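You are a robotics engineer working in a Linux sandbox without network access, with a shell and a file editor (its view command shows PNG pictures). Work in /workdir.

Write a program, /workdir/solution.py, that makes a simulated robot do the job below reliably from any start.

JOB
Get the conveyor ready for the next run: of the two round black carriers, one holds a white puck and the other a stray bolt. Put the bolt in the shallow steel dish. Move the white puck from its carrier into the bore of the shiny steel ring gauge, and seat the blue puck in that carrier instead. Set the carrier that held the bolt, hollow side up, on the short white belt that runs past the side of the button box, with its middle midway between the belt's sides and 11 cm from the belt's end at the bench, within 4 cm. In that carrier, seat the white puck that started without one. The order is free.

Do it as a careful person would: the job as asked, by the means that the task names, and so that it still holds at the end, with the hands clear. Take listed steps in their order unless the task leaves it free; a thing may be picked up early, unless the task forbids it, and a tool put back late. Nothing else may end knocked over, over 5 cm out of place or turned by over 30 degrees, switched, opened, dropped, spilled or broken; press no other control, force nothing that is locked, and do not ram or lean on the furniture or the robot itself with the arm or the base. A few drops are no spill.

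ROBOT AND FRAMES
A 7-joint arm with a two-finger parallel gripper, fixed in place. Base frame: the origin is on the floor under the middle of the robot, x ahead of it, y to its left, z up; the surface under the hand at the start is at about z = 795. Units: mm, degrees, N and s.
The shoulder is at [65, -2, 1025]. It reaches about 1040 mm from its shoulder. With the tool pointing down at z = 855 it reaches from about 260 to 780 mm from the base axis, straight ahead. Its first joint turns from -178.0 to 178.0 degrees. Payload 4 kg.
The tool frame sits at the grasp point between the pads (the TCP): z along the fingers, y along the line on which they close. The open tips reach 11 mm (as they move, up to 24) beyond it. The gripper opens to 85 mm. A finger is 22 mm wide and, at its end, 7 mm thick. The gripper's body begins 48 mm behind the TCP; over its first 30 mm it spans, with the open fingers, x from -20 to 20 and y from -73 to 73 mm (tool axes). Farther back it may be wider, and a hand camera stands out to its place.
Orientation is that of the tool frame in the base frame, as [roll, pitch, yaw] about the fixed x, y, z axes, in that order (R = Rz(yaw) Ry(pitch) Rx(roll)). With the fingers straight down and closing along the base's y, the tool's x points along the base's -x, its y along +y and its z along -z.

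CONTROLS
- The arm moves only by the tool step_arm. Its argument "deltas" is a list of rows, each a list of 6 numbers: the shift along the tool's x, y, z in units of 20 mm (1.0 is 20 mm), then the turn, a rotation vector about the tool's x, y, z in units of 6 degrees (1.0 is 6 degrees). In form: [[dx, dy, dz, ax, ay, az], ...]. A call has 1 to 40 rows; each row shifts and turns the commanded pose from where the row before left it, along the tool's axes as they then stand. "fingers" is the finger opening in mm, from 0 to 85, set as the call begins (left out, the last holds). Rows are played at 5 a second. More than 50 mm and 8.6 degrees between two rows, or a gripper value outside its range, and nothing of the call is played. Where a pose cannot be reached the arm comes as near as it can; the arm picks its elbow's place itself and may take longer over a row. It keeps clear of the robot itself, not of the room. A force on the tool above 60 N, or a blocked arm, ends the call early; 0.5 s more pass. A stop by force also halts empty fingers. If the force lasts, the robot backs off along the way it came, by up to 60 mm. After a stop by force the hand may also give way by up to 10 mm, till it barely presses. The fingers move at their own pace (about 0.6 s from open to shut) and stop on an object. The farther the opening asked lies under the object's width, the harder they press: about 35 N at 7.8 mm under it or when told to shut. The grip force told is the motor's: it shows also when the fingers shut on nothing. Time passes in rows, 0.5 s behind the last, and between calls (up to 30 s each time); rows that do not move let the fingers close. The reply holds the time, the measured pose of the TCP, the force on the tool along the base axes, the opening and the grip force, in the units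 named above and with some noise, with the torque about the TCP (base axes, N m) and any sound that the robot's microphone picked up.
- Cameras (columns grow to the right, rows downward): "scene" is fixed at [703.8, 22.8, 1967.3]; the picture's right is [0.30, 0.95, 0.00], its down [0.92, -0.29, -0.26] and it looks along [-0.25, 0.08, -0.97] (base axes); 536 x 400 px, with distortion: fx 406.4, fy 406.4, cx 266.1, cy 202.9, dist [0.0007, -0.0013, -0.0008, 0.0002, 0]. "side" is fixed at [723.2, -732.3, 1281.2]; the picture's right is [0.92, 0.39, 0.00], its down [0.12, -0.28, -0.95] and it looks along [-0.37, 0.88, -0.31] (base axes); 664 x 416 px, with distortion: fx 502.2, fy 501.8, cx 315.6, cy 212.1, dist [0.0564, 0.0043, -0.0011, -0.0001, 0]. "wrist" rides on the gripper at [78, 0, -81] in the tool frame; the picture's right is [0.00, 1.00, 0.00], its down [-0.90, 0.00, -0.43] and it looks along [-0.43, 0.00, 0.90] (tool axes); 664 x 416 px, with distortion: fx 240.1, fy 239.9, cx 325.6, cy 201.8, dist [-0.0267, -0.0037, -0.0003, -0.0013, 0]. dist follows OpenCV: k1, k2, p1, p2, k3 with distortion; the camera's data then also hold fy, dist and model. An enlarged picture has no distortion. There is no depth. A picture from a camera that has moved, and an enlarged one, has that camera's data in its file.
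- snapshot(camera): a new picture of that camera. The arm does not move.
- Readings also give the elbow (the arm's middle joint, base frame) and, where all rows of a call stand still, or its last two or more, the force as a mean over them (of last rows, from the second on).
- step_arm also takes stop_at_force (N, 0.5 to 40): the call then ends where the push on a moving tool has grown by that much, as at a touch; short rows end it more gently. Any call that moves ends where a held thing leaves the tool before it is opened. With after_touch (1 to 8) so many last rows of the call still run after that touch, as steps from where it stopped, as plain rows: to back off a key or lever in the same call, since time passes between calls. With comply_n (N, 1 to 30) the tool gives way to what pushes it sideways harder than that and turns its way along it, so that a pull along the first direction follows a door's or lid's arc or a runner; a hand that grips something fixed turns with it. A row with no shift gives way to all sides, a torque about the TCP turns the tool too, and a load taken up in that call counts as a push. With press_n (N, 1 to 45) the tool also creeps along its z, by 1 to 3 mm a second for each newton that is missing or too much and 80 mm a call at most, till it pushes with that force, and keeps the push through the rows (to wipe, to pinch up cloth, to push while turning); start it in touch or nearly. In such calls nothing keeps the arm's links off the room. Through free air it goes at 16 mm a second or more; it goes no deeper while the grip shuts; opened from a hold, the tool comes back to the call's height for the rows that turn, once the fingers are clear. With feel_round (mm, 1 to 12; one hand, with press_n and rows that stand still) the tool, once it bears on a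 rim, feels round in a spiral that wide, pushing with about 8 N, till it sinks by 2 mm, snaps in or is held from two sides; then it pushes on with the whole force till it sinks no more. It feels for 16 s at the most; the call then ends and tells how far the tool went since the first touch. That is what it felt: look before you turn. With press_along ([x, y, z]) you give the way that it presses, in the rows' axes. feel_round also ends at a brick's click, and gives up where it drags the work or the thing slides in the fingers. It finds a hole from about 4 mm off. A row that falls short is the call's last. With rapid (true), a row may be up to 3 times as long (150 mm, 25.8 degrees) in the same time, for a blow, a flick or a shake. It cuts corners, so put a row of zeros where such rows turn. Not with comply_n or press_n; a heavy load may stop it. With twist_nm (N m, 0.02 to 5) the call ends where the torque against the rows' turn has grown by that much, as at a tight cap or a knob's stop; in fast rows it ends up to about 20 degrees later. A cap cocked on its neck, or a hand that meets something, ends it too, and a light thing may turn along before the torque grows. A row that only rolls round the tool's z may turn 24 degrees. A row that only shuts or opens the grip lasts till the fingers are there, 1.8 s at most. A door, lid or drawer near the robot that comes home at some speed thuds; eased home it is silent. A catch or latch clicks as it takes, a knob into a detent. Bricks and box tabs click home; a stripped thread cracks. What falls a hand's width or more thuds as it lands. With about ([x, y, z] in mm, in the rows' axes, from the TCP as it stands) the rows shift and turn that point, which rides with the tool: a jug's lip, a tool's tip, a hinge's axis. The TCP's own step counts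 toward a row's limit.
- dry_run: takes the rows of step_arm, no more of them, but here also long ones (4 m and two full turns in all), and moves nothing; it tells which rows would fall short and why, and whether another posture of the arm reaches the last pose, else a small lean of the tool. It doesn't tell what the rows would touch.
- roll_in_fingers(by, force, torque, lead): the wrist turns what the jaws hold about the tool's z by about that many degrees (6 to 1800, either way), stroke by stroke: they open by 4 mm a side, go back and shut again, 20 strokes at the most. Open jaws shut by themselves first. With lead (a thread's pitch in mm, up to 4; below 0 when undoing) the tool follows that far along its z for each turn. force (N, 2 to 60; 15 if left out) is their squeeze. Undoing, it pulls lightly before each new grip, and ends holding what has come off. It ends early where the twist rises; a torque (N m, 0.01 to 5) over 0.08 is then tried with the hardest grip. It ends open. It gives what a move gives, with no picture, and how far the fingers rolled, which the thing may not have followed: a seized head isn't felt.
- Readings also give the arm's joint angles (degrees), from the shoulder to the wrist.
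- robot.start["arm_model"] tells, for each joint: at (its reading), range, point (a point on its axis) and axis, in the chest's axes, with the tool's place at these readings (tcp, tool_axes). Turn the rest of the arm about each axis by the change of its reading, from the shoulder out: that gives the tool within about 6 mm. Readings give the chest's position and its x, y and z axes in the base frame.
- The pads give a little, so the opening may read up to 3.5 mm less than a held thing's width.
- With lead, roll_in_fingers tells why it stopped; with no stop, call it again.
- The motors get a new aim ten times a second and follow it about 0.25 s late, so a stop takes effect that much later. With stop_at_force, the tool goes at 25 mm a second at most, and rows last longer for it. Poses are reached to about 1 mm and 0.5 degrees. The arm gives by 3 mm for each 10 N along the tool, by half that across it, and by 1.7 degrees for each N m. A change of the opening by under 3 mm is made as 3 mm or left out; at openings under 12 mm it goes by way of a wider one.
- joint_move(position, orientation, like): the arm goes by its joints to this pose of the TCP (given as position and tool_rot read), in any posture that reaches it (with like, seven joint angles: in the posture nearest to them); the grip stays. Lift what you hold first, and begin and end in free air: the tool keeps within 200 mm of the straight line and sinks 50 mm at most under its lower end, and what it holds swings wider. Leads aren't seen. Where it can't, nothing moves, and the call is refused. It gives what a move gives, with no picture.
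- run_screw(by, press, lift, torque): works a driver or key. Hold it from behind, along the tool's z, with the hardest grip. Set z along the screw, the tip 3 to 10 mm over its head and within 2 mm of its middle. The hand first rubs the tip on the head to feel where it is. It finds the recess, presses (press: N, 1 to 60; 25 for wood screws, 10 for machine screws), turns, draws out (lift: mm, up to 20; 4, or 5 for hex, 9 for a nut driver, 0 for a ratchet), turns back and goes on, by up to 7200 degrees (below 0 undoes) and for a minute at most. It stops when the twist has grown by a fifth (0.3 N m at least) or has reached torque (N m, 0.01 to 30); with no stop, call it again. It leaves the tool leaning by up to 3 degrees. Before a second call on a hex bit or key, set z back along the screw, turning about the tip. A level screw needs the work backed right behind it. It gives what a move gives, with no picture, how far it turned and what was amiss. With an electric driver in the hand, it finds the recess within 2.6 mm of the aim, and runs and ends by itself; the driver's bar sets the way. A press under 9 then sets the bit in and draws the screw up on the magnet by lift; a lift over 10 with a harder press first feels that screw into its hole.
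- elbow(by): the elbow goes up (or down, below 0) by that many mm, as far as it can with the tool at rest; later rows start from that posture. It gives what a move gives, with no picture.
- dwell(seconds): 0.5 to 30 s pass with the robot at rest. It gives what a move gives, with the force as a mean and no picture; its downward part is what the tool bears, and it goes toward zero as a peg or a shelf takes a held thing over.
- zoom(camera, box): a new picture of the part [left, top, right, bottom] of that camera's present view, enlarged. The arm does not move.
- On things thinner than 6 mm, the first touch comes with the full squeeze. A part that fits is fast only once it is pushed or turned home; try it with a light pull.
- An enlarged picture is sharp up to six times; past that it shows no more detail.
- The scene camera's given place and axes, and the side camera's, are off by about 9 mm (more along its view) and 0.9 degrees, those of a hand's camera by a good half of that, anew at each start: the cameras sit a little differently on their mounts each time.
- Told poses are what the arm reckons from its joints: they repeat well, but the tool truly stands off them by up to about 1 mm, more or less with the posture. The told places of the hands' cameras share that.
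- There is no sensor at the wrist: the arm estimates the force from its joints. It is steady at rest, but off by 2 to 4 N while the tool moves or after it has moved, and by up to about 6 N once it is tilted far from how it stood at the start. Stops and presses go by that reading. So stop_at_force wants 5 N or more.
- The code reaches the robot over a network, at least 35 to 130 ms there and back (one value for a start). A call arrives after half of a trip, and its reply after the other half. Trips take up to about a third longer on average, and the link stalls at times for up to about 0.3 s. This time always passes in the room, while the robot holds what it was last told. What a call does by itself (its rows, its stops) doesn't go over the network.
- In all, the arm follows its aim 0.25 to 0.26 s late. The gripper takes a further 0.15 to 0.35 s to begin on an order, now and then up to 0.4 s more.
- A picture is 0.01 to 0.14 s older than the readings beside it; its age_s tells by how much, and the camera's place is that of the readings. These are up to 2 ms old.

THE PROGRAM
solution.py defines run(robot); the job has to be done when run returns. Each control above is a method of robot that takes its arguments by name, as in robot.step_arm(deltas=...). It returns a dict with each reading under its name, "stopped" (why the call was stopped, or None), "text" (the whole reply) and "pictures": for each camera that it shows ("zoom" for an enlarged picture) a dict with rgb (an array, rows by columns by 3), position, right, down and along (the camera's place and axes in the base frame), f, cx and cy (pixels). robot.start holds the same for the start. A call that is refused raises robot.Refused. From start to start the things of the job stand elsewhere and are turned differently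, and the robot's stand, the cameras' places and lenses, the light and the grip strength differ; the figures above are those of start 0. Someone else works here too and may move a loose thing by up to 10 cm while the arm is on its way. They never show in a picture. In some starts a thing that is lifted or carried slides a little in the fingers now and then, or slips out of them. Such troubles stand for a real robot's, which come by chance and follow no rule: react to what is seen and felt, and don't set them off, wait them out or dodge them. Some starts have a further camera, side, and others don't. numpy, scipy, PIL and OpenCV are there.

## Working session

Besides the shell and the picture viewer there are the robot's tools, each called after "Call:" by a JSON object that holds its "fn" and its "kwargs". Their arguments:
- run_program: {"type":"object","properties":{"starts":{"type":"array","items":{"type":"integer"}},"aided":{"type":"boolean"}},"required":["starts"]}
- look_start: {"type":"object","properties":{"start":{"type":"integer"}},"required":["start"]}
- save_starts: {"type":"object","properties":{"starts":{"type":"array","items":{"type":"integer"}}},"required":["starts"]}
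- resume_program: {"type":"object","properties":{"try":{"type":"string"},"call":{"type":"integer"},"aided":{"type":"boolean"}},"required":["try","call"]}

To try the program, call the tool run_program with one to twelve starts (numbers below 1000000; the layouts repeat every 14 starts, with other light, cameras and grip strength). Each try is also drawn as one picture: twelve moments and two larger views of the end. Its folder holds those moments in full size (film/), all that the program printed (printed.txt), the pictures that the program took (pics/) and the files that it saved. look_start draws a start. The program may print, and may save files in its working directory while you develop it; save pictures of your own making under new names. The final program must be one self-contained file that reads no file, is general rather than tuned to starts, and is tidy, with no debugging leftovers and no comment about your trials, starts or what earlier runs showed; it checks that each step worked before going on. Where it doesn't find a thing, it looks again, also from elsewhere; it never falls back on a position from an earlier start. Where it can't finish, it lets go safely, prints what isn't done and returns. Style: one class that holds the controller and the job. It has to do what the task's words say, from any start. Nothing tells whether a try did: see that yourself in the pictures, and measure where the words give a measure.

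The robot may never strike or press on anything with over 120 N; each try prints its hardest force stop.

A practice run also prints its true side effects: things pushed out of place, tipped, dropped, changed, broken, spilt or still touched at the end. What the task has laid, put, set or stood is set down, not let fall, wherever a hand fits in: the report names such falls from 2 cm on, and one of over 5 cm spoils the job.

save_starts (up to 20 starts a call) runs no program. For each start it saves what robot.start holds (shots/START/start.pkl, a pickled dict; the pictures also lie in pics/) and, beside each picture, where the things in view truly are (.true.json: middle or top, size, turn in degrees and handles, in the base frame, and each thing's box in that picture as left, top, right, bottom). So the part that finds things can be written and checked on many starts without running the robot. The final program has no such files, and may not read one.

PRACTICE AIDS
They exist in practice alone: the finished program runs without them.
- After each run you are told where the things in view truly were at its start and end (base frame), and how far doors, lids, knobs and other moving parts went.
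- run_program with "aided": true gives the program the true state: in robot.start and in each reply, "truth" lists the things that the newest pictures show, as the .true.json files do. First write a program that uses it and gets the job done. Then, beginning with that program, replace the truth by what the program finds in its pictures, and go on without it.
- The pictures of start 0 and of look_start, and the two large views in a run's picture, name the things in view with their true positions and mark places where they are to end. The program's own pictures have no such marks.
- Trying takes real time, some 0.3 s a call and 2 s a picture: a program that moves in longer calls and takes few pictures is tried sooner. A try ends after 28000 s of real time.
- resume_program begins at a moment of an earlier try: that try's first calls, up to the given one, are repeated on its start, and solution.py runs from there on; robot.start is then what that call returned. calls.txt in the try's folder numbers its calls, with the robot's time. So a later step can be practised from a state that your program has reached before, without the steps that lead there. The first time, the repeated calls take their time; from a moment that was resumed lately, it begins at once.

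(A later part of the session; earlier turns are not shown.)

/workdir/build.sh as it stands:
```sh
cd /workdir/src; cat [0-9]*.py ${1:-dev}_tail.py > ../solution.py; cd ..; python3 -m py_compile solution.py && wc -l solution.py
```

```bash
cd /workdir && cat src/70_hand.py src/80_job.py; cat src/dev_tail.py src/final_tail.py 2>/dev/null || cat dev_tail.py final_tail.py
```

```text
    # ------------------------------------------------------------------ holding things

    def grip(self, name, narrowest, widest):
        """Shut the fingers on a thing, take it over as the hand's load and lift it."""
        self.set_fingers(0)
        width = self.reading["gripper_width"]
        if not narrowest <= width <= widest:
            raise Mishap(f"the fingers did not close on the {name}")
        thing, pose = self.things.pop(name), self.measured_pose()
        axes = self.axes(pose)
        self.held = {"name": name, "shape": thing["shape"], "look": thing["look"], "width": width,
                     "at": (thing["at"] - pose[:3]) @ axes, "up": thing.get("up", UP) @ axes}
        self.rise(30)

    def load_place(self):
        """The held thing in the base frame."""
        pose = self.measured_pose()
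        axes = self.axes(pose)
        return {"shape": self.held["shape"], "look": self.held["look"], "handled": True,
                "at": pose[:3] + axes @ self.held["at"], "up": axes @ self.held["up"]}

    def lose_load(self):
        name, thing = self.held["name"], self.load_place()
        thing["at"][2] = self.bench + BELT_RISE * self.on_conveyor(thing["at"])
        self.things[name], self.held = dict(thing, up=UP, lost=True, fell=True), None
        raise Mishap(f"the {name} slipped out of the fingers")

    def release(self):
        """Open the fingers and rise clear of what they held."""
        opening = min(OPEN, self.held["width"] + 14)
        self.things[self.held["name"]], self.held = dict(self.load_place(), up=UP), None
        self.set_fingers(opening)
        self.rise(30)

    def level_pose(self, at, heading):
        """The pose that holds the load level with its foot at a place."""
        x, y, z = self.held["up"]
        return self.pose_with(self.held["at"], at, heading, np.degrees(np.arcsin(x)),
                              np.degrees(np.arctan2(-y, -z)))

    def measure_load(self, picture=None, search=10.0):
        """See how a puck sits in the fingers now; tell whether it could be made out."""
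        load = self.load_place()
        radius, height, _ = SHAPES[load["shape"]]
        picture = picture or self.close_up(load["at"] + height * load["up"], radius + search + 4)
        seen = self.fit_outline(picture, load, search, height_play=8)
        if seen["support"] < 0.45:
            return False
        pose = self.measured_pose()
        self.held["at"] = (seen["at"] - pose[:3]) @ self.axes(pose)
        return True

    def set_down(self, at, heading):
        """Bring the load over a place, lower it till it rests, and let go."""
        radius = SHAPES[self.held["shape"]][0]
        near_edge = at - radius * self.direction(self.bearing(at))
        pose = self.leaned_to_reach(self.level_pose(at, heading), near_edge)
        self.carry(self.raised(pose, pose[2] + 28))
        if not (self.lower(pose) or self.lower(self.shifted(pose, -15 * UP))):
            raise Mishap(f"nothing bears the {self.held['name']} there")
        self.release()

    def put_aside(self):
        """Set the load down on the nearest free part of the bench."""
        here = self.load_place()["at"]
        places = [np.array([x, y, self.bench]) for x in range(340, 501, 20) for y in range(-60, 461, 20)]
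        at = min(places, key=lambda at: np.linalg.norm(at - here) + 1000 * len(self.neighbours(at, 90)))
        self.set_down(at, self.best_heading(lambda heading: [self.level_pose(at, heading)],
                                            self.held["width"]))

    # ------------------------------------------------------------------ the bolt

    def bolt_grasp(self, at, lie):
        """The best (pose, opening, width, least depth) for a bolt lying among its neighbours."""
        axis, across = self.direction(lie), self.direction(lie + 90)
        level, slope = self.resting_plane(at, np.outer(np.arange(-26, 27, 2), axis))
        options = [(lie, 24, 10, along * axis + aside * across)
                   for along in range(-28, 29, 7) for aside in (0, -4, 4)]
        options += [(lie + 90, 76, 58, aside * across) for aside in (0, -4, 4, -8, 8)]
        grasps = []
        for heading, opening, width, offset in options:
            landings = []
            for margin in (1.5, 4.0):
                x, y = np.meshgrid(np.linspace(-1, 1, 7) * (PAD_HALF_WIDTH + margin),
                                   np.outer([-1, 1], opening / 2 + np.array([-2, 4, 7 + margin])))
                soles = (np.multiply.outer(x, self.direction(heading))
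                         + np.multiply.outer(y, self.direction(heading + 90)))
                landings.append(self.ground(at + offset + soles).max())
            shank = level + slope @ offset + 5
            merit = np.minimum(shank - np.array(landings), 5).mean() - np.linalg.norm(offset) / 25 - width / 50
            tips = np.array([*(at + offset)[:2], landings[0]])
            grasps.append((merit, heading, opening, width, tips, shank))
        _, heading, opening, width, tips, shank = max(grasps, key=lambda grasp: grasp[0])

        def poses_for(heading):
            return [self.leaned_to_reach(self.pose_with(self.tip_reach(opening) * UP, tips, heading), tips)]

        pose = poses_for(self.best_heading(poses_for, opening, self.neighbours(at, 45),
                                           headings=(heading, heading - 180)))[0]
        return pose, opening, width, pose[2] + shank - tips[2]

    def pick_bolt(self):
        self.set_fingers(OPEN)
        bolt = self.things["bolt"]
        if bolt.get("lost"):
            self.search("bolt")

        def poses_for(heading):
            return [self.look_pose(bolt["at"] + 215 * UP, heading, 22)]

        self.travel(poses_for(self.best_heading(poses_for, OPEN))[0])
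        for name in set(self.neighbours(bolt["at"], 50)) - {"bolt"}:
            self.measure(name, height_play=0.7, support=0.35)
        bolt["at"][2] = self.ground(bolt["at"])
        score, bolt["at"], lie = self.spot_bolt(self.close_up(bolt["at"], 62), bolt["at"], 35)
        if score < THREAD_SCORE:
            bolt["lost"] = True
            raise Mishap("the bolt is not where it was")
        grasp, opening, width, highest = self.bolt_grasp(bolt["at"], lie)
        self.set_fingers(opening)
        self.travel(self.raised(grasp, grasp[2] + 25))
        self.lower(grasp)
        if self.measured_pose()[2] > highest:
            raise Mishap("a finger landed on something beside the bolt")
        self.move(self.shifted(self.pose, (self.tip_reach(width) - self.tip_reach(opening) + 0.8) * UP))
        self.grip("bolt", width - 4, width + 11)

    # ------------------------------------------------------------------ the carrier

    def pick_carrier(self, name):
        """Pinch a carrier's wall, with one finger in its hollow."""
        self.set_fingers(OPEN)

        def grasp_at(at, heading):
            up = self.things[name].get("up", UP)
            outward = WALL_RADIUS * self.direction(heading + 90)
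            grasps = []
            for side in (1, -1):
                tips = at + POCKET_FLOOR * up + side * (outward - (outward @ up) * up)
                pose = self.pose_with(self.tip_reach(22) * UP, tips, heading)
                grasps.append(self.leaned_to_reach(pose, tips))
            return min(grasps, key=lambda pose: self.pose_cost([pose], 24, [name, "conveyor"])
                       + np.abs(pose[4:]).sum())

        def poses_for(at, heading):
            return [self.look_pose(at + 200 * UP, heading, 15), grasp_at(at, heading)]

        ignore = ["conveyor"] if self.on_conveyor(self.things[name]["at"]) else []
        heading = self.inspect(name, poses_for, 24, ignore, height_play=1)
        grasp = grasp_at(self.things[name]["at"], heading)
        self.set_fingers(24)
        self.move(self.raised(grasp, grasp[2] + 20))
        self.lower(grasp)
        if abs(self.measured_pose()[2] - grasp[2]) > 2.8:
            raise Mishap(f"the finger did not land in the {name}'s hollow")
        self.move(self.shifted(self.pose, 0.4 * UP))
        self.grip(name, 6, 17)

    # ------------------------------------------------------------------ the pucks

    def puck_grasp(self, at, heading, tilt, bare=1.5):
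        """The pose whose pads leave only this many mm of a puck's side bare beneath them."""
        corner = np.array([-PAD_HALF_WIDTH, 0.0, self.tip_reach(75)])
        return self.pose_with(corner, at + bare * UP - 1.5 * self.direction(heading), heading, tilt)

    def tilt_to_reach(self, *places):
        """The hand's tilt at which it can bring a puck over all of these places."""
        for tilt in range(30, 56):
            if all(self.overreach(self.puck_grasp(at + 70 * UP, self.bearing(at), tilt)) < -8
                   for at in places):
                break
        return float(tilt)

    def pick_puck(self, name, target, bare):
        """Take a puck across its middle, leaving `bare` mm free to go into the target."""
        self.set_fingers(OPEN)
        puck = self.things[name]
        if puck.get("lost"):
            self.search(name)
        tilt = self.tilt_to_reach(puck["at"], self.things[target]["at"])
        under = self.neighbours(puck["at"], -20) + ["conveyor"] * bool(self.on_conveyor(puck["at"]))

        def poses_for(at, heading):
            return [self.look_pose(at + 185 * UP, heading, tilt), self.puck_grasp(at, heading, tilt, bare)]

        heading = self.inspect(name, poses_for, ignore=under)
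        at, up = puck["at"], puck["up"]
        aslant = up[2] < np.cos(np.radians(4))
        if aslant:
            downhill = np.degrees(np.arctan2(up[1], up[0]))
            heading = self.best_heading(lambda heading: poses_for(at, heading), OPEN, under,
                                        [downhill + turn for turn in (0, -25, 25, 155, 180, 205)])
            self.travel(poses_for(at, heading)[0])
        soles = at + np.outer([-46, 46], self.direction(heading + 90))
        bare = np.clip(self.ground(soles, [name]).max() + 1 - at[2], bare, 8)
        grasp = self.puck_grasp(at, heading, tilt, bare)
        self.move(self.shifted(grasp, 22 * UP))
        self.move(grasp, speed=20, touch=8)
        if not self.measure(name, search=6, height_play=1):
            puck["lost"] = True
            raise Mishap(f"the {name} is not between the fingers")
        if np.linalg.norm((puck["at"] - at)[:2]) > 3.5 or self.measured_pose()[2] - grasp[2] + bare > 12:
            raise Mishap(f"the fingers do not get round the {name}")
        self.grip(name, 70, 80)
        if aslant:
            self.put_aside()
            raise Mishap(f"the {name} lay aslant and has to be taken anew")

    def line_up(self, target):
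        """Bring the held puck just over the rim of a carrier or the ring, concentric with it."""
        thing = self.things[target]
        radius, rim, _ = SHAPES[thing["shape"]]

        def poses_for(at, heading):
            hover = self.level_pose(at + (rim + 5) * UP, heading)
            return [self.shifted(hover, 20 * UP - 70 * self.direction(heading)), hover]

        ignore = ["conveyor"] if self.on_conveyor(thing["at"]) else []
        heading = self.inspect(target, poses_for, self.held["width"], ignore, height_play=0.7, support=0.4)
        self.measure_load()
        self.move(self.level_pose(thing["at"] + (rim + 22) * UP, heading))
        self.move(self.level_pose(thing["at"] + (rim + 5) * UP, heading), speed=25, touch=8)
        for _ in range(4):
            picture = self.close_up(thing["at"] + rim * UP, radius + 8)
            seen = self.fit_outline(picture, thing, 3.0, height_play=0.2)
            if seen["support"] < 0.4 or not self.measure_load(picture, search=5):
                raise Mishap(f"cannot line the puck up with the {target}")
            thing.update(seen)
            error = self.level_pose(thing["at"] + (rim + 5) * UP, heading) - self.measured_pose()
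            if np.linalg.norm(error[:2]) < 0.4:
                break
            self.move(self.shifted(self.pose, error[:3]))

    def seat_puck(self, target, floor):
        """Lower the held puck into a carrier or the ring, whose floor lies this far above its foot."""
        self.line_up(target)
        thing = self.things[target]
        rim = SHAPES[thing["shape"]][1]

        def depth():
            return thing["at"][2] + rim - self.load_place()["at"][2]

        self.move(self.shifted(self.pose, (floor - rim + depth() - 4) * UP), speed=8, touch=6)
        if thing["shape"] == "ring" and depth() < 3:
            self.press(10, feel_round=2.5)
            if depth() < 3:
                self.rise(30)
                self.put_aside()
                raise Mishap(f"the puck stays on the rim of the {target}")
        self.release()

    def press_home(self, name):
        """Push a puck down with the fingertips."""
        top = self.things[name]["at"] + SHAPES["puck"][1] * UP

        def poses_for(heading):
            return [self.leaned_to_reach(self.pose_with(self.tip_reach(20) * UP, top, heading), top)]

        self.set_fingers(20)
        pose = poses_for(self.best_heading(poses_for, 20, self.neighbours(top, 0)))[0]
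        self.travel(self.raised(pose, pose[2] + 25))
        self.lower(pose)
        self.press(15)
        self.rise(40)
        self.set_fingers(OPEN)

    # ------------------------------------------------------------------ the steps and their checks

    def bolt_to_dish(self):
        if not self.held:
            self.pick_bolt()

        def poses_for(at, heading):
            rest = self.leaned_to_reach(self.level_pose(at + DISH_FLOOR * UP, heading), at)
            return [self.shifted(rest, 60 * UP - 25 * self.direction(heading)), rest]

        heading = self.inspect("dish", poses_for, self.held["width"], height_play=1, support=0.3)
        self.set_down(self.things["dish"]["at"] + DISH_FLOOR * UP, heading)

    def bolt_in_dish(self):
        bolt = self.things["bolt"]
        if bolt.get("fell"):
            return False
        self.set_fingers(OPEN)
        floor = self.look_down_on("dish", 240, height_play=1, support=0.3) + DISH_FLOOR * UP
        score, at, _ = self.spot_bolt(self.close_up(floor, 68), floor, 45)
        bolt.update({"at": at} if score > THREAD_SCORE else {"lost": True})
        return score > THREAD_SCORE and np.linalg.norm(at - floor) < 45

    def belt_goal(self):
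        return self.belt["end"] + GOAL_FROM_END * self.direction(self.belt["heading"])

    def carrier_to_belt(self):
        name, puck = "bolt carrier", "loose white puck"
        if not self.held and self.things[puck].get("handled") and self.puck_in(puck, name, POCKET_FLOOR):
            self.pick_puck(puck, name, 6.0)
        if self.held and self.held["name"] == puck:
            self.put_aside()
        if not self.held:
            self.pick_carrier(name)
        goal = self.belt_goal()
        self.set_down(goal, self.bearing(goal) + 90 * np.sign(self.held["at"][1]))

    def carrier_on_belt(self):
        self.set_fingers(OPEN)
        at = self.look_down_on("bolt carrier", 210)
        return np.linalg.norm(at - self.belt_goal()) < 20

    def puck_into(self, name, target, floor):
        if not self.held:
            self.pick_puck(name, target, 6.0 if target == "ring gauge" else 1.5)
        self.seat_puck(target, floor)

    def puck_in(self, name, target, floor):
        """Whether a puck lies on the floor of the target; one that sticks is pushed home."""
        for pushed in (False, True):
            at = self.look_down_on(name, 210)
            thing = self.things[target]
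            picture = self.close_up(at, SHAPES[thing["shape"]][0] + 12)
            around = dict(thing, at=np.array([*at[:2], thing["at"][2]]))
            seen = self.fit_outline(picture, around, 4.0)
            if seen["support"] < 0.55:
                return False
            thing.update(seen, lost=False)
            offset = at - seen["at"] - floor * UP
            if np.linalg.norm(offset[:2]) > 2.3:
                return False
            if offset[2] < 2.5 or pushed:
                return offset[2] < 2.5
            self.press_home(name)

    # ------------------------------------------------------------------ the job

    def back_off(self):
        """Rise clear of whatever was met; fingers that hold no load are opened first."""
        try:
            if not self.held and self.reading["grasp_force"] > 5 and self.reading["gripper_width"] > 3:
                self.set_fingers(min(OPEN, self.reading["gripper_width"] + 14))
            self.rise(35)
        except (Mishap, self.robot.Refused):
            self.pose = self.measured_pose()

    def persist(self, step, tries=3):
        """Repeat a step till it returns anything but False, backing off after each mishap."""
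        while tries > 0:
            tries -= 1
            try:
                if step() is not False:
                    return True
            except (Mishap, self.robot.Refused) as trouble:
                print(f"Trouble: {trouble}.")
                tries -= 4 * isinstance(trouble, NotFound)
                self.back_off()
        return False

    def let_go(self):
        """Put down what the hand still holds."""
        if self.held:
            self.persist(lambda: self.held and self.put_aside())

    def accomplish(self, name, do, check):
        """Work on one part of the job till it is seen to be done; tell whether it is."""
        def step():
            if not self.held and self.things[name].get("handled") and check():
                return True
            self.worked = True
            do()
            return False

        done = self.persist(step, 14)
        self.let_go()
        return done

    def prepare(self):
        """Find everything, calibrate the camera and then place everything anew."""
        steps = (self.survey_bench, self.survey_conveyor, self.calibrate,
                 self.survey_conveyor, self.measure_belt, self.survey_bench)
        if not all(self.persist(step, 6) for step in steps):
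            return False
        self.things["bolt"] = {"shape": "bolt", "look": "bolt",
                               "at": self.things["bolt carrier"]["at"] + POCKET_FLOOR * UP}
        return True

    def run(self):
        def puck_part(name, target, floor, after):
            return (name, target, after, lambda: self.puck_into(name, target, floor),
                    lambda: self.puck_in(name, target, floor))

        # What is to go where, which thing has to be dealt with first, how it is done and checked.
        parts = [("bolt", "dish", None, self.bolt_to_dish, self.bolt_in_dish),
                 ("bolt carrier", "short belt", "bolt", self.carrier_to_belt, self.carrier_on_belt),
                 puck_part("loose white puck", "bolt carrier", POCKET_FLOOR, "bolt carrier"),
                 puck_part("carried white puck", "ring gauge", 0.0, None),
                 puck_part("blue puck", "belt carrier", POCKET_FLOOR, "carried white puck")]
        done = {name: False for name, *_ in parts}
        if self.prepare():
            for _ in range(4):      # a last round that finds nothing to do is the final check
                self.worked = False
                for name, _, after, do, check in parts:
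                    if done.get(after, True) and not self.held:
                        done[name] = self.accomplish(name, do, check)
                if not self.worked:
                    break
        eye, tilt = self.bench_views()[0]
        self.persist(lambda: self.travel(self.look_pose(eye, 0.0, tilt)))
        for name, place, *_ in parts:
            if not done[name]:
                print(f"Not done: the {name} is not in its place, the {place}.")
        if all(done.values()):
            print("The conveyor is ready.")


import functools, time as _time, pickle as _pickle, traceback as _tb
np.set_printoptions(precision=2, suppress=True, linewidth=200)
_STATES = {}; _PICS = []; _LOG = open('dev.log', 'w'); _N = {'calls': 0, 'pics': 2, 'depth': 0}
def _log(*a):
    print('  ' * _N['depth'] + ' '.join(str(x) for x in a), file=_LOG, flush=True)
def _short(v):
        if 'rgb' in v: return 'pic'
        return '{' + ' '.join(f'{k}={_short(v[k])}' for k in ('shape', 'at', 'up', 'support', 'end', 'heading') if k in v) + '}'
    if isinstance(v, (tuple, list)): return '(' + ', '.join(_short(x) for x in v) + ')'
    if callable(v): return '.'
    if isinstance(v, float): return '%.2f' % v
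    return str(v)
class _Robot:
    def __init__(s, robot): s._r = robot; s.start = robot.start; s.Refused = robot.Refused
    def __getattr__(s, n):
        def call(**k):
            j = _N.get('job')
            if j: _STATES[_N['calls']] = _pickle.dumps({a: b for a, b in vars(j).items() if a != 'robot' and a != 'reading'})
            r = getattr(s._r, n)(**k); _N['calls'] += 1
            if 'position' in r:
                _log(f"#{_N['calls']} {n}", {a: b for a, b in k.items() if a not in ('deltas', 'like', 'position', 'orientation')} or '', 't', r['clock'], r['position'], r['tool_rot'], 'F', r['ft_force'], 'w', r['gripper_width'], r['grasp_force'],
                     (r['stopped'] or '')[:90], ' '.join(l for l in r['text'].split('\n') if l.startswith(('sound', 'heard', 'out of'))))
            else:
                _PICS.append({'call': _N['calls'], 'truth': r.get('truth'), 'tag': _N.get('tag')}); _log(f"#{_N['calls']} {n} -> pic[{len(_PICS) - 1}]")
            if 'truth' in r and r.get('pictures'): _log('   truth', ' '.join('%s:%s/%s' % (t['name'].split()[-1], ','.join('%d' % v for v in t.get('centre', t.get('top'))), t.get('tilt', '')) for t in r['truth'] if t['name'] in ('puck', 'puck carrier', 'bolt', 'ring gauge', 'scrap dish')))
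            j = _N.get('job')
            if j and 'truth' in r and 'position' in r:
                T = [t for t in r['truth'] if t['name'] in ('puck', 'puck carrier', 'bolt', 'ring gauge', 'scrap dish')]
                if j.held:
                    R = Rotation.from_euler('xyz', r['tool_rot'], degrees=True).as_matrix()
                    C = [t for t in T if t['name'] == {'puck': 'puck', 'carrier': 'puck carrier', 'bolt': 'bolt'}[j.held['shape']]]
                    if C:
                        t = min(C, key=lambda t: np.linalg.norm(np.array(t['centre']) - r['position']))
                        _log('      in hand', (np.array(t['centre']) - r['position']) @ R, 'tilt', t.get('tilt'))
            return r
        return call
def _wrap(name, inline=False):
    f = getattr(ConveyorJob, name)
    @functools.wraps(f)
    def g(self, *a, **k):
        if inline:
            r = f(self, *a, **k); _log(name, _short(a[1:] if name not in ('solve_mount', 'resting_plane') else ''), '->', _short(r)); return r
        _log('>', name, _short(a), 'call', _N['calls']); _N['depth'] += 1
        try:
            r = f(self, *a, **k)
            if name in ('measure_load', 'grip'): _log('held', _short(self.held))
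            if r is not None: _log('=', _short(r))
            return r
        except Exception as e:
            if _N.get('last') is not e: _log('!!', repr(e))
            _N['last'] = e; raise
        finally: _N['depth'] -= 1
    setattr(ConveyorJob, name, g)
for _n in ('fit_outline', 'spot_bolt', 'spot_belt', 'belt_end', 'solve_mount', 'sighting', 'resting_plane'): _wrap(_n, True)
for _n in ('survey calibrate bolt_to_dish carrier_to_belt puck_into pick_puck pick_bolt pick_carrier seat_puck seated set_down search inspect grip release '
           'measure_load back_off press_home put_aside line_up bolt_in_dish carrier_on_belt puck_in let_go bolt_grasp').split():
    if hasattr(ConveyorJob, _n): _wrap(_n)
def run(robot):
    job = _N['job'] = ConveyorJob(_Robot(robot)); t = _time.process_time()
    try: job.run()
    finally:
        _log('things', {k: _short(v) for k, v in job.things.items()}, 'cpu', _time.process_time() - t)
        _pickle.dump(_STATES, open('states.pkl', 'wb')); _pickle.dump(_PICS, open('pics.pkl', 'wb'))
def run(robot):
    ConveyorJob(robot).run()
```

```bash
cd /workdir && sh build.sh
```

```text
1333 solution.py
```

Call:
{"fn": "run_program", "kwargs": {"starts": [0,1,20], "aided": true}}

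```text
start 0: the program ran to its end; ended at 292 s after 189 calls; force stops 0; side effects: none; picture: runs/013_start0/film.png
truly, at the start (base frame, mm): bolt middle [383.0, 40.0, 812.0], turned -90.0 degrees; scrap dish top [475.0, 522.0, 799.0], turned -97.0 degrees; puck middle [746.0, 314.0, 963.0], turned -90.0 degrees; ring gauge bore top [217.0, 109.0, 795.0], turned -91.0 degrees; puck middle [295.0, -134.0, 804.0], turned 88.0 degrees; carrier top [746.0, 314.0, 953.0], turned -90.0 degrees; puck carrier middle [383.0, 40.0, 801.0], turned -90.0 degrees; cross belt start top [750.0, 110.0, 945.0], turned -90.0 degrees; puck middle [406.0, 207.0, 804.0], turned 146.0 degrees; carrier top [383.0, 40.0, 803.0], turned -90.0 degrees; ring gauge middle [217.0, 109.0, 802.0], turned -91.0 degrees
truly, at the end (base frame, mm): bolt middle [480.0, 527.0, 808.0], turned -131.0 degrees; scrap dish top [475.0, 522.0, 799.0], turned -97.0 degrees; puck middle [217.0, 109.0, 804.0], turned -180.0 degrees; ring gauge bore top [217.0, 109.0, 795.0], turned -91.0 degrees; puck middle [745.0, 315.0, 963.0], turned -132.0 degrees; carrier top [746.0, 314.0, 953.0], turned -90.0 degrees; puck carrier middle [745.0, 112.0, 951.0], turned -41.0 degrees; cross belt start top [750.0, 110.0, 945.0], turned -90.0 degrees; puck middle [745.0, 111.0, 962.0], turned 75.0 degrees; carrier top [745.0, 112.0, 953.0], turned -41.0 degrees; ring gauge middle [217.0, 109.0, 802.0], turned -91.0 degrees
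truly, parts that move: start button slides from 0 (shut) to 4 (open) mm: -0 at the start, -0 to -0 on the way, -0 at the end; stop button slides from 0 (shut) to 4 (open) mm: -0 at the start, -0 to -0 on the way, -0 at the end; direction switch turns from -30 (shut) to 30 (open) degrees: -30 at the start, -30 to -30 on the way, -30 at the end; reset button slides from 0 (shut) to 4 (open) mm: -0 at the start, -0 to -0 on the way, -0 at the end; jog button slides from 0 (shut) to 4 (open) mm: -0 at the start, -0 to -0 on the way, -0 at the end; camera hold switch turns from -30 (shut) to 30 (open) degrees: -30 at the start, -30 to -30 on the way, -30 at the end; read button slides from 0 (shut) to 4 (open) mm: -0 at the start, -0 to -0 on the way, -0 at the end
Trouble: it found no way there; nothing moved.
Trouble: it found no way there; nothing moved.
Trouble: it found no way there; nothing moved.
Trouble: it found no way there; nothing moved.
The conveyor is ready.

start 1: the program ran to its end; ended at 1761 s after 1830 calls; force stops 0; side effects: none; picture: runs/013_start1/film.png
truly, at the start (base frame, mm): bolt middle [385.0, 90.0, 812.0], turned -90.0 degrees; scrap dish top [492.0, 530.0, 799.0], turned 92.0 degrees; puck middle [746.0, 364.0, 963.0], turned -90.0 degrees; ring gauge bore top [315.0, 290.0, 795.0], turned 140.0 degrees; puck middle [278.0, -57.0, 804.0], turned 14.0 degrees; carrier top [746.0, 364.0, 953.0], turned -90.0 degrees; puck carrier middle [385.0, 90.0, 801.0], turned -90.0 degrees; cross belt start top [750.0, 160.0, 945.0], turned -90.0 degrees; puck middle [467.0, 369.0, 804.0], turned 111.0 degrees; carrier top [385.0, 90.0, 803.0], turned -90.0 degrees; ring gauge middle [315.0, 290.0, 802.0], turned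 140.0 degrees
truly, at the end (base frame, mm): bolt middle [491.0, 524.0, 808.0], turned -101.0 degrees; scrap dish top [492.0, 530.0, 799.0], turned 92.0 degrees; puck middle [315.0, 290.0, 806.0], turned -8.0 degrees; ring gauge bore top [315.0, 290.0, 795.0], turned 140.0 degrees; puck middle [747.0, 363.0, 963.0], turned -68.0 degrees; carrier top [746.0, 364.0, 953.0], turned -90.0 degrees; puck carrier middle [385.0, 90.0, 801.0], turned -90.0 degrees; cross belt start top [750.0, 160.0, 945.0], turned -90.0 degrees; puck middle [467.0, 369.0, 804.0], turned 111.0 degrees; carrier top [385.0, 90.0, 803.0], turned -90.0 degrees; ring gauge middle [315.0, 290.0, 802.0], turned 140.0 degrees
truly, parts that move: start button slides from 0 (shut) to 4 (open) mm: -0 at the start, -0 to -0 on the way, -0 at the end; stop button slides from 0 (shut) to 4 (open) mm: -0 at the start, -0 to -0 on the way, -0 at the end; direction switch turns from -30 (shut) to 30 (open) degrees: -30 at the start, -30 to -30 on the way, -30 at the end; reset button slides from 0 (shut) to 4 (open) mm: -0 at the start, -0 to -0 on the way, -0 at the end; jog button slides from 0 (shut) to 4 (open) mm: -0 at the start, -0 to -0 on the way, -0 at the end
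Trouble: the bolt is not where it was.
Trouble: the bolt is not where it was.
Trouble: the bolt is not where it was.
Trouble: the bolt is not where it was.
Trouble: the bolt is not where it was.
Trouble: the bolt is not where it was.
Trouble: the bolt is not where it was.
Trouble: the bolt is not where it was.
Trouble: the bolt is not where it was.
Trouble: the bolt is not where it was.
Trouble: the bolt is not where it was.
Trouble: the bolt is not where it was.
Trouble: the bolt is not where it was.
Trouble: the blue puck slipped out of the fingers.
Trouble: the blue puck slipped out of the fingers.
Trouble: the blue puck slipped out of the fingers.
Trouble: the bolt is not where it was.
Trouble: the bolt is not where it was.
Trouble: the bolt is not where it was.
Trouble: the bolt is not where it was.
Trouble: the bolt is not where it was.
Trouble: the bolt is not where it was.
Trouble: the bolt is not where it was.
Trouble: the bolt is not where it was.
Trouble: the bolt is not where it was.
Trouble: the bolt is not where it was.
Trouble: the bolt is not where it was.
Trouble: the bolt is not where it was.
Trouble: the bolt is not where it was.
Trouble: the bolt is not where it was.
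Trouble: the bolt is not where it was.
Trouble: the bolt is not where it was.
Trouble: the bolt is not where it was.
Trouble: the bolt is not where it was.
Trouble: the bolt is not where it was.
Trouble: the bolt is not where it was.
Trouble: the bolt is not where it was.
Trouble: the bolt is not where it was.
Trouble: the bolt is not where it was.
Trouble: the bolt is not where it was.
Trouble: the bolt is not where it was.
Trouble: the bolt is not where it was.
Trouble: the bolt is not where it was.
Trouble: the bolt is not where it was.
Trouble: the bolt is not where it was.
Trouble: the bolt is not where it was.
Trouble: the bolt is not where it was.
Trouble: the bolt is not where it was.
Trouble: the bolt is not where it was.
Trouble: the bolt is not where it was.
Trouble: the bolt is not where it was.
Trouble: the bolt is not where it was.
Trouble: the bolt is not where it was.
Trouble: the bolt is not where it was.
Trouble: the bolt is not where it was.
Trouble: the bolt is not where it was.
Trouble: the bolt is not where it was.
Trouble: the bolt is not where it was.
Not done: the bolt is not in its place, the dish.
Not done: the bolt carrier is not in its place, the short belt.
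Not done: the loose white puck is not in its place, the bolt carrier.

start 20: the program ran to its end; ended at 265 s after 182 calls; force stops 0; side effects: none; picture: runs/013_start20/film.png
truly, at the start (base frame, mm): bolt middle [545.0, 135.0, 812.0], turned -90.0 degrees; scrap dish top [536.0, 515.0, 799.0], turned -127.0 degrees; puck middle [796.0, 364.0, 963.0], turned -90.0 degrees; ring gauge bore top [336.0, 387.0, 795.0], turned -64.0 degrees; puck middle [398.0, -90.0, 804.0], turned -81.0 degrees; carrier top [796.0, 364.0, 953.0], turned -90.0 degrees; puck carrier middle [545.0, 135.0, 801.0], turned -90.0 degrees; cross belt start top [800.0, 160.0, 945.0], turned -90.0 degrees; puck middle [560.0, 242.0, 804.0], turned -161.0 degrees; carrier top [545.0, 135.0, 803.0], turned -90.0 degrees; ring gauge middle [336.0, 387.0, 802.0], turned -64.0 degrees
truly, at the end (base frame, mm): bolt middle [540.0, 521.0, 808.0], turned -121.0 degrees; scrap dish top [536.0, 515.0, 799.0], turned -127.0 degrees; puck middle [336.0, 387.0, 804.0], turned -10.0 degrees; ring gauge bore top [336.0, 387.0, 795.0], turned -64.0 degrees; puck middle [796.0, 363.0, 963.0], turned -91.0 degrees; carrier top [796.0, 364.0, 953.0], turned -90.0 degrees; puck carrier middle [793.0, 164.0, 951.0], turned -17.0 degrees; cross belt start top [800.0, 160.0, 945.0], turned -90.0 degrees; puck middle [792.0, 164.0, 962.0], turned 160.0 degrees; carrier top [793.0, 164.0, 953.0], turned -17.0 degrees; ring gauge middle [336.0, 387.0, 802.0], turned -64.0 degrees
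truly, parts that move: start button slides from 0 (shut) to 4 (open) mm: -0 at the start, -0 to -0 on the way, -0 at the end; stop button slides from 0 (shut) to 4 (open) mm: -0 at the start, -0 to -0 on the way, -0 at the end; direction switch turns from -30 (shut) to 30 (open) degrees: -30 at the start, -30 to -30 on the way, -30 at the end; reset button slides from 0 (shut) to 4 (open) mm: -0 at the start, -0 to -0 on the way, -0 at the end; camera hold switch turns from -30 (shut) to 30 (open) degrees: -30 at the start, -30 to -30 on the way, -30 at the end; jog button slides from 0 (shut) to 4 (open) mm: -0 at the start, -0 to -0 on the way, -0 at the end; read button slides from 0 (shut) to 4 (open) mm: -0 at the start, -0 to -0 on the way, -0 at the end
The conveyor is ready.
```

```bash
cd /workdir && grep -n -B6 -A8 "Refused" runs/013_start0/dev.log | cut -c1-220 | head -120; echo; grep -n "" runs/013_start1/dev.log | sed -n '/bolt_to_dish/,+110p' | cut -c1-220 | head -130
```

```text
186-      held {shape=puck at=[-10.4    0.57  17.39] up=[ 0.5  -0.   -0.87]}
187-  > seat_puck (bolt carrier, 8.00) call 86
188-    > line_up (bolt carrier) call 86
189-      > inspect (bolt carrier, ., 76.00, (conveyor)) call 86
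190-        #87 step_arm  t 160.7 [406.4, 207.0, 910.0] [-179.8, -29.8, 79.9] F [-0.1, -0.7, -1.7] w 76.0 34.6  
191-              in hand [-5.03 -0.36  8.64] tilt 0
192:        !! Refused('it found no way there; nothing moved')
193-> back_off () call 87
194-  #88 step_arm  t 162.0 [406.6, 206.3, 945.2] [-179.8, -29.8, 79.9] F [0.2, -0.7, -1.0] w 76.0 34.3  
195-        in hand [-4.56 -0.68  9.14] tilt 0
196-> puck_into (loose white puck, bolt carrier, 8.00) call 88
197-  > seat_puck (bolt carrier, 8.00) call 88
198-    > line_up (bolt carrier) call 88
199-      > inspect (bolt carrier, ., 76.00, (conveyor)) call 88
200:        !! Refused('it found no way there; nothing moved')
201-> back_off () call 88
202-  #89 step_arm  t 163.3 [406.9, 206.1, 980.7] [-179.8, -29.9, 79.8] F [0.1, -0.5, -1.2] w 76.0 34.8  
203-        in hand [-4.55 -0.03  9.73] tilt 0
204-> puck_into (loose white puck, bolt carrier, 8.00) call 89
205-  > seat_puck (bolt carrier, 8.00) call 89
206-    > line_up (bolt carrier) call 89
207-      > inspect (bolt carrier, ., 76.00, (conveyor)) call 89
208:        !! Refused('it found no way there; nothing moved')
209-> back_off () call 89
210-  #90 step_arm  t 164.6 [407.0, 206.9, 1015.3] [-179.8, -29.8, 79.8] F [0.7, -0.6, -0.8] w 76.0 34.6  
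211-        in hand [-4.33 -1.15  9.39] tilt 0
212-> puck_into (loose white puck, bolt carrier, 8.00) call 90
213-  > seat_puck (bolt carrier, 8.00) call 90
214-    > line_up (bolt carrier) call 90
215-      > inspect (bolt carrier, ., 76.00, (conveyor)) call 90
216:        !! Refused('it found no way there; nothing moved')
217-> back_off () call 90
218-  #91 step_arm  t 166.0 [406.6, 206.6, 1050.2] [-179.8, -29.9, 79.8] F [-0.7, -1.3, -1.0] w 76.0 34.0  
219-        in hand [-4.84 -0.63  8.99] tilt 0
220-> puck_into (loose white puck, bolt carrier, 8.00) call 91
221-  > seat_puck (bolt carrier, 8.00) call 91
222-    > line_up (bolt carrier) call 91
223-      > inspect (bolt carrier, ., 76.00, (conveyor)) call 91
224-        #92 joint_move  t 172.9 [536.1, 99.1, 884.9] [-179.6, -29.9, 9.9] F [-0.7, 0.2, -0.7] w 76.0 34.5  

67:> bolt_to_dish () call 32
68:  > pick_bolt () call 32
69:    #33 step_arm {'fingers': 85.0} t 73.5 [344.1, -50.1, 1167.7] [-179.8, -14.1, 0.0] F [0.0, -0.4, 1.4] w 85.0 0.0  
70:    #34 joint_move  t 78.6 [363.3, 53.7, 914.1] [-179.7, -22.1, 59.8] F [-1.2, -0.9, 2.2] w 85.0 0.0  
71:    #35 zoom -> pic[16]
72:       truth bolt:385,90,812/0 dish:492,530,799/ puck:746,364,963/0 puck:278,-57,804/0 carrier:385,90,801/0 puck:467,369,804/0 gauge:315,290,802/0
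73:    fit_outline ({shape=carrier at=[384.  90. 795.]}, 10.00, 0.70) -> {shape=carrier at=[384.82  89.61 795.34] up=[-0. -0.  1.] support=1.00}
74:    #36 zoom -> pic[17]
75:       truth bolt:385,90,812/0 dish:492,530,799/ puck:746,364,963/0 puck:278,-57,804/0 carrier:385,90,801/0 puck:467,369,804/0 gauge:315,290,802/0
76:    spot_bolt ([384.    90.   803.34], 35) -> (0.71, [385.    96.   803.34], 92)
77:    > bolt_grasp ([385.    96.   803.34], 92) call 36
78:      resting_plane  -> (803.34, [0. 0. 0.])
79:      = ([385.    96.   827.12  92.     0.     0.  ], 24, 10, 832.12)
80:    #37 step_arm {'fingers': 24.0} t 80.8 [362.8, 54.0, 914.0] [-179.8, -22.1, 59.8] F [-0.8, -0.9, 1.5] w 24.2 0.1  
81:    #38 joint_move  t 83.4 [384.4, 96.4, 864.9] [-179.9, 0.0, 92.2] F [-2.7, -0.6, 0.9] w 24.2 0.1  
82:    #39 step_arm  t 84.2 [385.2, 96.2, 852.2] [-180.0, 0.0, 92.1] F [-0.4, 1.0, 2.1] w 24.2 0.1  
83:    #40 step_arm {'stop_at_force': 8} t 85.6 [384.9, 96.2, 833.7] [-179.9, 0.0, 92.1] F [-1.1, -0.3, 2.2] w 24.2 0.1  
84:    #41 step_arm {'stop_at_force': 6} t 87.5 [385.0, 96.3, 826.6] [-179.9, 0.0, 92.1] F [-0.6, -0.4, 3.3] w 24.2 0.0 stopped in row 6: the force on the tool changed by as much as was asked; the commanded pos 
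85:    #42 step_arm  t 88.3 [385.2, 96.5, 827.8] [-180.0, 0.0, 92.1] F [-0.8, -0.4, 1.4] w 24.2 0.1  
86:    > grip (bolt, 6, 21) call 42
87:      #43 step_arm {'fingers': 0.0} t 89.5 [385.2, 96.5, 827.8] [-180.0, 0.0, 92.1] F [-0.7, -0.4, 1.6] w 9.8 40.8  
88:      #44 step_arm  t 90.7 [385.1, 96.0, 858.1] [-180.0, 0.0, 92.1] F [0.4, -0.2, -1.0] w 9.8 41.1  
89:            in hand [-5.99 -0.32 16.1 ] tilt 0
90:      held {shape=bolt at=[-0.49 -0.22 24.46] up=[ 0.  0. -1.]}
91:  > inspect (dish, ., 9.80) call 44
92:    #45 joint_move  t 95.0 [489.8, 506.7, 883.1] [180.0, -0.1, 80.3] F [-1.1, -0.9, 0.4] w 9.8 40.7  
93:          in hand [-6.94 -0.65 16.09] tilt 1
94:    #46 zoom -> pic[18]
95:       truth bolt:488,500,867/1 dish:492,530,799/ puck:746,364,963/0 puck:278,-57,804/0 carrier:385,90,801/0 puck:467,369,804/0 gauge:315,290,802/0 carrier:746,364,952/0
96:    fit_outline ({shape=dish at=[494. 530. 795.]}, 10.00, 1) -> {shape=dish at=[492.05 529.22 795.19] up=[-0.  0.  1.] support=0.80}
97:    = 80
98:  > set_down ([492.05 529.22 799.19], 80) call 46
99:    #47 joint_move  t 96.4 [492.1, 529.6, 884.9] [180.0, -0.1, 80.3] F [0.2, -0.6, 1.7] w 9.8 41.0  
100:          in hand [-5.9  -1.13 15.89] tilt 1
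101:    #48 step_arm  t 97.4 [492.0, 529.5, 851.6] [180.0, -0.1, 80.3] F [0.4, -0.4, 0.1] w 9.8 41.1  
102:          in hand [-6.6   0.11 16.59] tilt 1
103:    #49 step_arm {'stop_at_force': 8} t 99.0 [492.2, 529.6, 830.0] [180.0, -0.1, 80.3] F [-0.3, -1.0, 0.7] w 9.8 40.6  
104:          in hand [-6.74 -0.07 15.99] tilt 1
105:    #50 step_arm {'stop_at_force': 6} t 101.2 [492.2, 529.9, 824.1] [180.0, -0.1, 80.3] F [-0.9, -0.9, 2.4] w 9.8 40.6 stopped in row 8: the force on the tool changed by as much as was asked; the commanded pos 
106:          in hand [-6.05 -0.19 16.09] tilt 1
107:    > release () call 50
108:      #51 step_arm {'fingers': 23.8} t 102.4 [492.2, 529.9, 824.0] [180.0, -0.1, 79.8] F [-1.0, -0.9, 2.2] w 24.2 0.0  
109:      #52 step_arm  t 103.6 [492.0, 529.3, 854.0] [180.0, -0.1, 79.8] F [-1.2, -0.2, 0.4] w 24.2 0.0  
110:> bolt_in_dish () call 52
111:  #53 step_arm {'fingers': 85.0} t 105.4 [491.9, 529.4, 853.5] [180.0, -0.1, 79.8] F [-1.2, -0.3, 0.4] w 85.0 0.1  
112:  > inspect (dish, .) call 53
113:    #54 step_arm  t 107.0 [492.7, 529.7, 944.8] [180.0, -0.1, 79.8] F [-2.0, -1.1, 2.1] w 85.0 0.1  
114:    #55 joint_move  t 111.2 [474.5, 508.9, 926.4] [179.9, -29.9, 50.1] F [-0.2, 0.5, 1.7] w 85.0 0.1  
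115:    #56 zoom -> pic[19]
116:       truth bolt:491,524,808/0 dish:492,530,799/ puck:746,364,963/0 puck:278,-57,804/0 carrier:385,90,801/0 puck:467,369,804/0 gauge:315,290,802/0 carrier:746,364,952/0
117:    fit_outline ({shape=dish at=[492.05 529.22 795.19] up=[-0.  0.  1.] support=0.80}, 10.00, 1) -> {shape=dish at=[491.67 528.88 795.49] up=[-0.  0.  1.] support=0.81}
118:    = 50
119:  #57 zoom -> pic[20]
120:     truth bolt:491,524,808/0 dish:492,530,799/ puck:746,364,963/0 puck:278,-57,804/0 carrier:385,90,801/0 puck:467,369,804/0 gauge:315,290,802/0 carrier:746,364,952/0
121:  spot_bolt ([491.67 528.88 799.49], 45) -> (0.35, [490.67 522.88 799.49], 80)
122:  = False
123:> bolt_to_dish () call 57
124:  > pick_bolt () call 57
125:    #58 step_arm {'fingers': 85.0} t 112.6 [474.6, 508.9, 926.0] [179.9, -29.8, 50.1] F [-0.3, 0.5, 1.7] w 85.0 0.0  
126:    > search (bolt) call 58
127:      #59 joint_move  t 115.0 [462.3, 494.9, 1022.7] [-179.8, -20.2, 50.0] F [0.8, 0.3, -0.1] w 85.0 0.0  
128:      #60 zoom -> pic[21]
129:         truth bolt:491,524,808/0 dish:492,530,799/ puck:746,364,963/0 puck:278,-57,804/0 carrier:385,90,801/0 puck:467,369,804/0 carrier:746,364,952/0 gauge:315,290,802/0
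130:      spot_bolt ([491.59 529.37 795.  ], 75) -> (0.36, [489.59 517.37 795.  ], 78)
131:      #61 zoom -> pic[22]
132:         truth bolt:491,524,808/0 dish:492,530,799/ puck:746,364,963/0 puck:278,-57,804/0 carrier:385,90,801/0 puck:467,369,804/0 carrier:746,364,952/0 gauge:315,290,802/0
133:      spot_bolt ([443.38 471.92 795.  ], 75) -> (0.17, [485.38 495.92 795.  ], 80)
134:      #62 zoom -> pic[23]
135:         truth bolt:491,524,808/0 dish:492,530,799/ puck:746,364,963/0 puck:278,-57,804/0 carrier:385,90,801/0 puck:467,369,804/0 carrier:746,364,952/0 gauge:315,290,802/0
136:      spot_bolt ([539.8  586.82 795.  ], 75) -> (0.21, [531.8  605.82 795.  ], 138)
137:      #63 zoom -> pic[24]
138:         truth bolt:491,524,808/0 dish:492,530,799/ puck:746,364,963/0 puck:278,-57,804/0 carrier:385,90,801/0 puck:467,369,804/0 carrier:746,364,952/0 gauge:315,290,802/0
139:      spot_bolt ([598.84 439.38 795.  ], 75) -> (0.13, [650.84 415.38 795.  ], 160)
140:      #64 zoom -> pic[25]
141:         truth bolt:491,524,808/0 dish:492,530,799/ puck:746,364,963/0 puck:278,-57,804/0 carrier:385,90,801/0 puck:467,369,804/0 carrier:746,364,952/0 gauge:315,290,802/0
142:      spot_bolt ([384.35 619.36 795.  ], 75) -> (0.08, [334.35 670.36 795.  ], 178)
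143:      #65 zoom -> pic[26]
144:         truth bolt:491,524,808/0 dish:492,530,799/ puck:746,364,963/0 puck:278,-57,804/0 carrier:385,90,801/0 puck:467,369,804/0 carrier:746,364,952/0 gauge:315,290,802/0
145:      spot_bolt ([395.17 414.46 795.  ], 75) -> (0.05, [447.17 342.46 795.  ], 52)
146:      #66 zoom -> pic[27]
147:         truth bolt:491,524,808/0 dish:492,530,799/ puck:746,364,963/0 puck:278,-57,804/0 carrier:385,90,801/0 puck:467,369,804/0 carrier:746,364,952/0 gauge:315,290,802/0
148:      spot_bolt ([588.01 644.28 795.  ], 75) -> (0.13, [544.01 669.28 795.  ], 0)
149:      #67 zoom -> pic[28]
150:         truth bolt:491,524,808/0 dish:492,530,799/ puck:746,364,963/0 puck:278,-57,804/0 carrier:385,90,801/0 puck:467,369,804/0 carrier:746,364,952/0 gauge:315,290,802/0
151:      spot_bolt ([550.63 381.93 795.  ], 75) -> (0.15, [515.63 344.93 795.  ], 140)
152:      #68 zoom -> pic[29]
153:         truth bolt:491,524,808/0 dish:492,530,799/ puck:746,364,963/0 puck:278,-57,804/0 carrier:385,90,801/0 puck:467,369,804/0 carrier:746,364,952/0 gauge:315,290,802/0
154:      spot_bolt ([336.14 561.91 795.  ], 75) -> (0.14, [296.14 550.91 795.  ], 132)
155:      #69 zoom -> pic[30]
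156:         truth bolt:491,524,808/0 dish:492,530,799/ puck:746,364,963/0 puck:278,-57,804/0 carrier:385,90,801/0 puck:467,369,804/0 carrier:746,364,952/0 gauge:315,290,802/0
157:      spot_bolt ([647.05 496.83 795.  ], 75) -> (0.22, [722.05 476.83 795.  ], 26)
158:      #70 zoom -> pic[31]
159:         truth bolt:491,524,808/0 dish:492,530,799/ puck:746,364,963/0 puck:278,-57,804/0 carrier:385,90,801/0 puck:467,369,804/0 carrier:746,364,952/0 gauge:315,290,802/0
160:      spot_bolt ([432.55 676.81 795.  ], 75) -> (0.20, [507.55 668.81 795.  ], 2)
161:      #71 zoom -> pic[32]
162:         truth bolt:491,524,808/0 dish:492,530,799/ puck:746,364,963/0 puck:278,-57,804/0 carrier:385,90,801/0 puck:467,369,804/0 carrier:746,364,952/0 gauge:315,290,802/0
163:      spot_bolt ([287.93 504.45 795.  ], 75) -> (0.15, [295.93 551.45 795.  ], 128)
164:      #72 zoom -> pic[33]
165:         truth bolt:491,524,808/0 dish:492,530,799/ puck:746,364,963/0 puck:278,-57,804/0 carrier:385,90,801/0 puck:467,369,804/0 carrier:746,364,952/0 gauge:315,290,802/0
166:      spot_bolt ([695.26 554.29 795.  ], 75) -> (0.25, [744.26 556.29 795.  ], 92)
167:      #73 zoom -> pic[34]
168:         truth bolt:491,524,808/0 dish:492,530,799/ puck:746,364,963/0 puck:278,-57,804/0 carrier:385,90,801/0 puck:467,369,804/0 carrier:746,364,952/0 gauge:315,290,802/0
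169:      spot_bolt ([502.42 324.47 795.  ], 75) -> (0.11, [504.42 355.47 795.  ], 44)
170:      #74 zoom -> pic[35]
171:         truth bolt:491,524,808/0 dish:492,530,799/ puck:746,364,963/0 puck:278,-57,804/0 carrier:385,90,801/0 puck:467,369,804/0 carrier:746,364,952/0 gauge:315,290,802/0
172:      spot_bolt ([480.76 734.27 795.  ], 75) -> (0.16, [523.76 766.27 795.  ], 140)
173:      #75 zoom -> pic[36]
174:         truth bolt:491,524,808/0 dish:492,530,799/ puck:746,364,963/0 puck:278,-57,804/0 carrier:385,90,801/0 puck:467,369,804/0 carrier:746,364,952/0 gauge:315,290,802/0
175:      spot_bolt ([346.96 357.01 795.  ], 75) -> (0.24, [338.96 325.01 795.  ], 138)
176:      #76 zoom -> pic[37]
177:         truth bolt:491,524,808/0 dish:492,530,799/ puck:746,364,963/0 puck:278,-57,804/0 carrier:385,90,801/0 puck:467,369,804/0 carrier:746,364,952/0 gauge:315,290,802/0
211:> bolt_to_dish () call 88
212:  > pick_bolt () call 88
213:    #89 step_arm {'fingers': 85.0} t 141.5 [474.8, 508.2, 926.5] [179.9, -30.1, 49.9] F [-0.8, 1.0, 0.9] w 85.0 0.0  
214:    > search (bolt) call 89
215:      #90 joint_move  t 143.8 [460.4, 481.2, 1022.1] [-180.0, -20.0, 49.9] F [-0.3, -0.5, 1.2] w 85.0 0.1  
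216:      #91 zoom -> pic[45]
217:         truth bolt:491,524,808/0 dish:492,530,799/ puck:746,364,963/0 puck:278,-57,804/0 carrier:385,90,801/0 puck:467,369,804/0 carrier:746,364,952/0 gauge:315,290,802/0
218:      spot_bolt ([489.77 516.07 795.  ], 75) -> (0.39, [490.77 523.07 795.  ], 80)
219:      #92 zoom -> pic[46]
220:         truth bolt:491,524,808/0 dish:492,530,799/ puck:746,364,963/0 puck:278,-57,804/0 carrier:385,90,801/0 puck:467,369,804/0 carrier:746,364,952/0 gauge:315,290,802/0
221:      spot_bolt ([441.46 458.71 795.  ], 75) -> (0.10, [515.46 468.71 795.  ], 138)
222:      #93 zoom -> pic[47]
223:         truth bolt:491,524,808/0 dish:492,530,799/ puck:746,364,963/0 puck:278,-57,804/0 carrier:385,90,801/0 puck:467,369,804/0 carrier:746,364,952/0 gauge:315,290,802/0
224:      spot_bolt ([538.08 573.44 795.  ], 75) -> (0.21, [532.08 606.44 795.  ], 142)
225:      #94 zoom -> pic[48]
226:         truth bolt:491,524,808/0 dish:492,530,799/ puck:746,364,963/0 puck:278,-57,804/0 carrier:385,90,801/0 puck:467,369,804/0 carrier:746,364,952/0 gauge:315,290,802/0
227:      spot_bolt ([596.86 425.9  795.  ], 75) -> (0.13, [633.86 420.9  795.  ], 24)
228:      #95 zoom -> pic[49]
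229:         truth bolt:491,524,808/0 dish:492,530,799/ puck:746,364,963/0 puck:278,-57,804/0 carrier:385,90,801/0 puck:467,369,804/0 carrier:746,364,952/0 gauge:315,290,802/0
```

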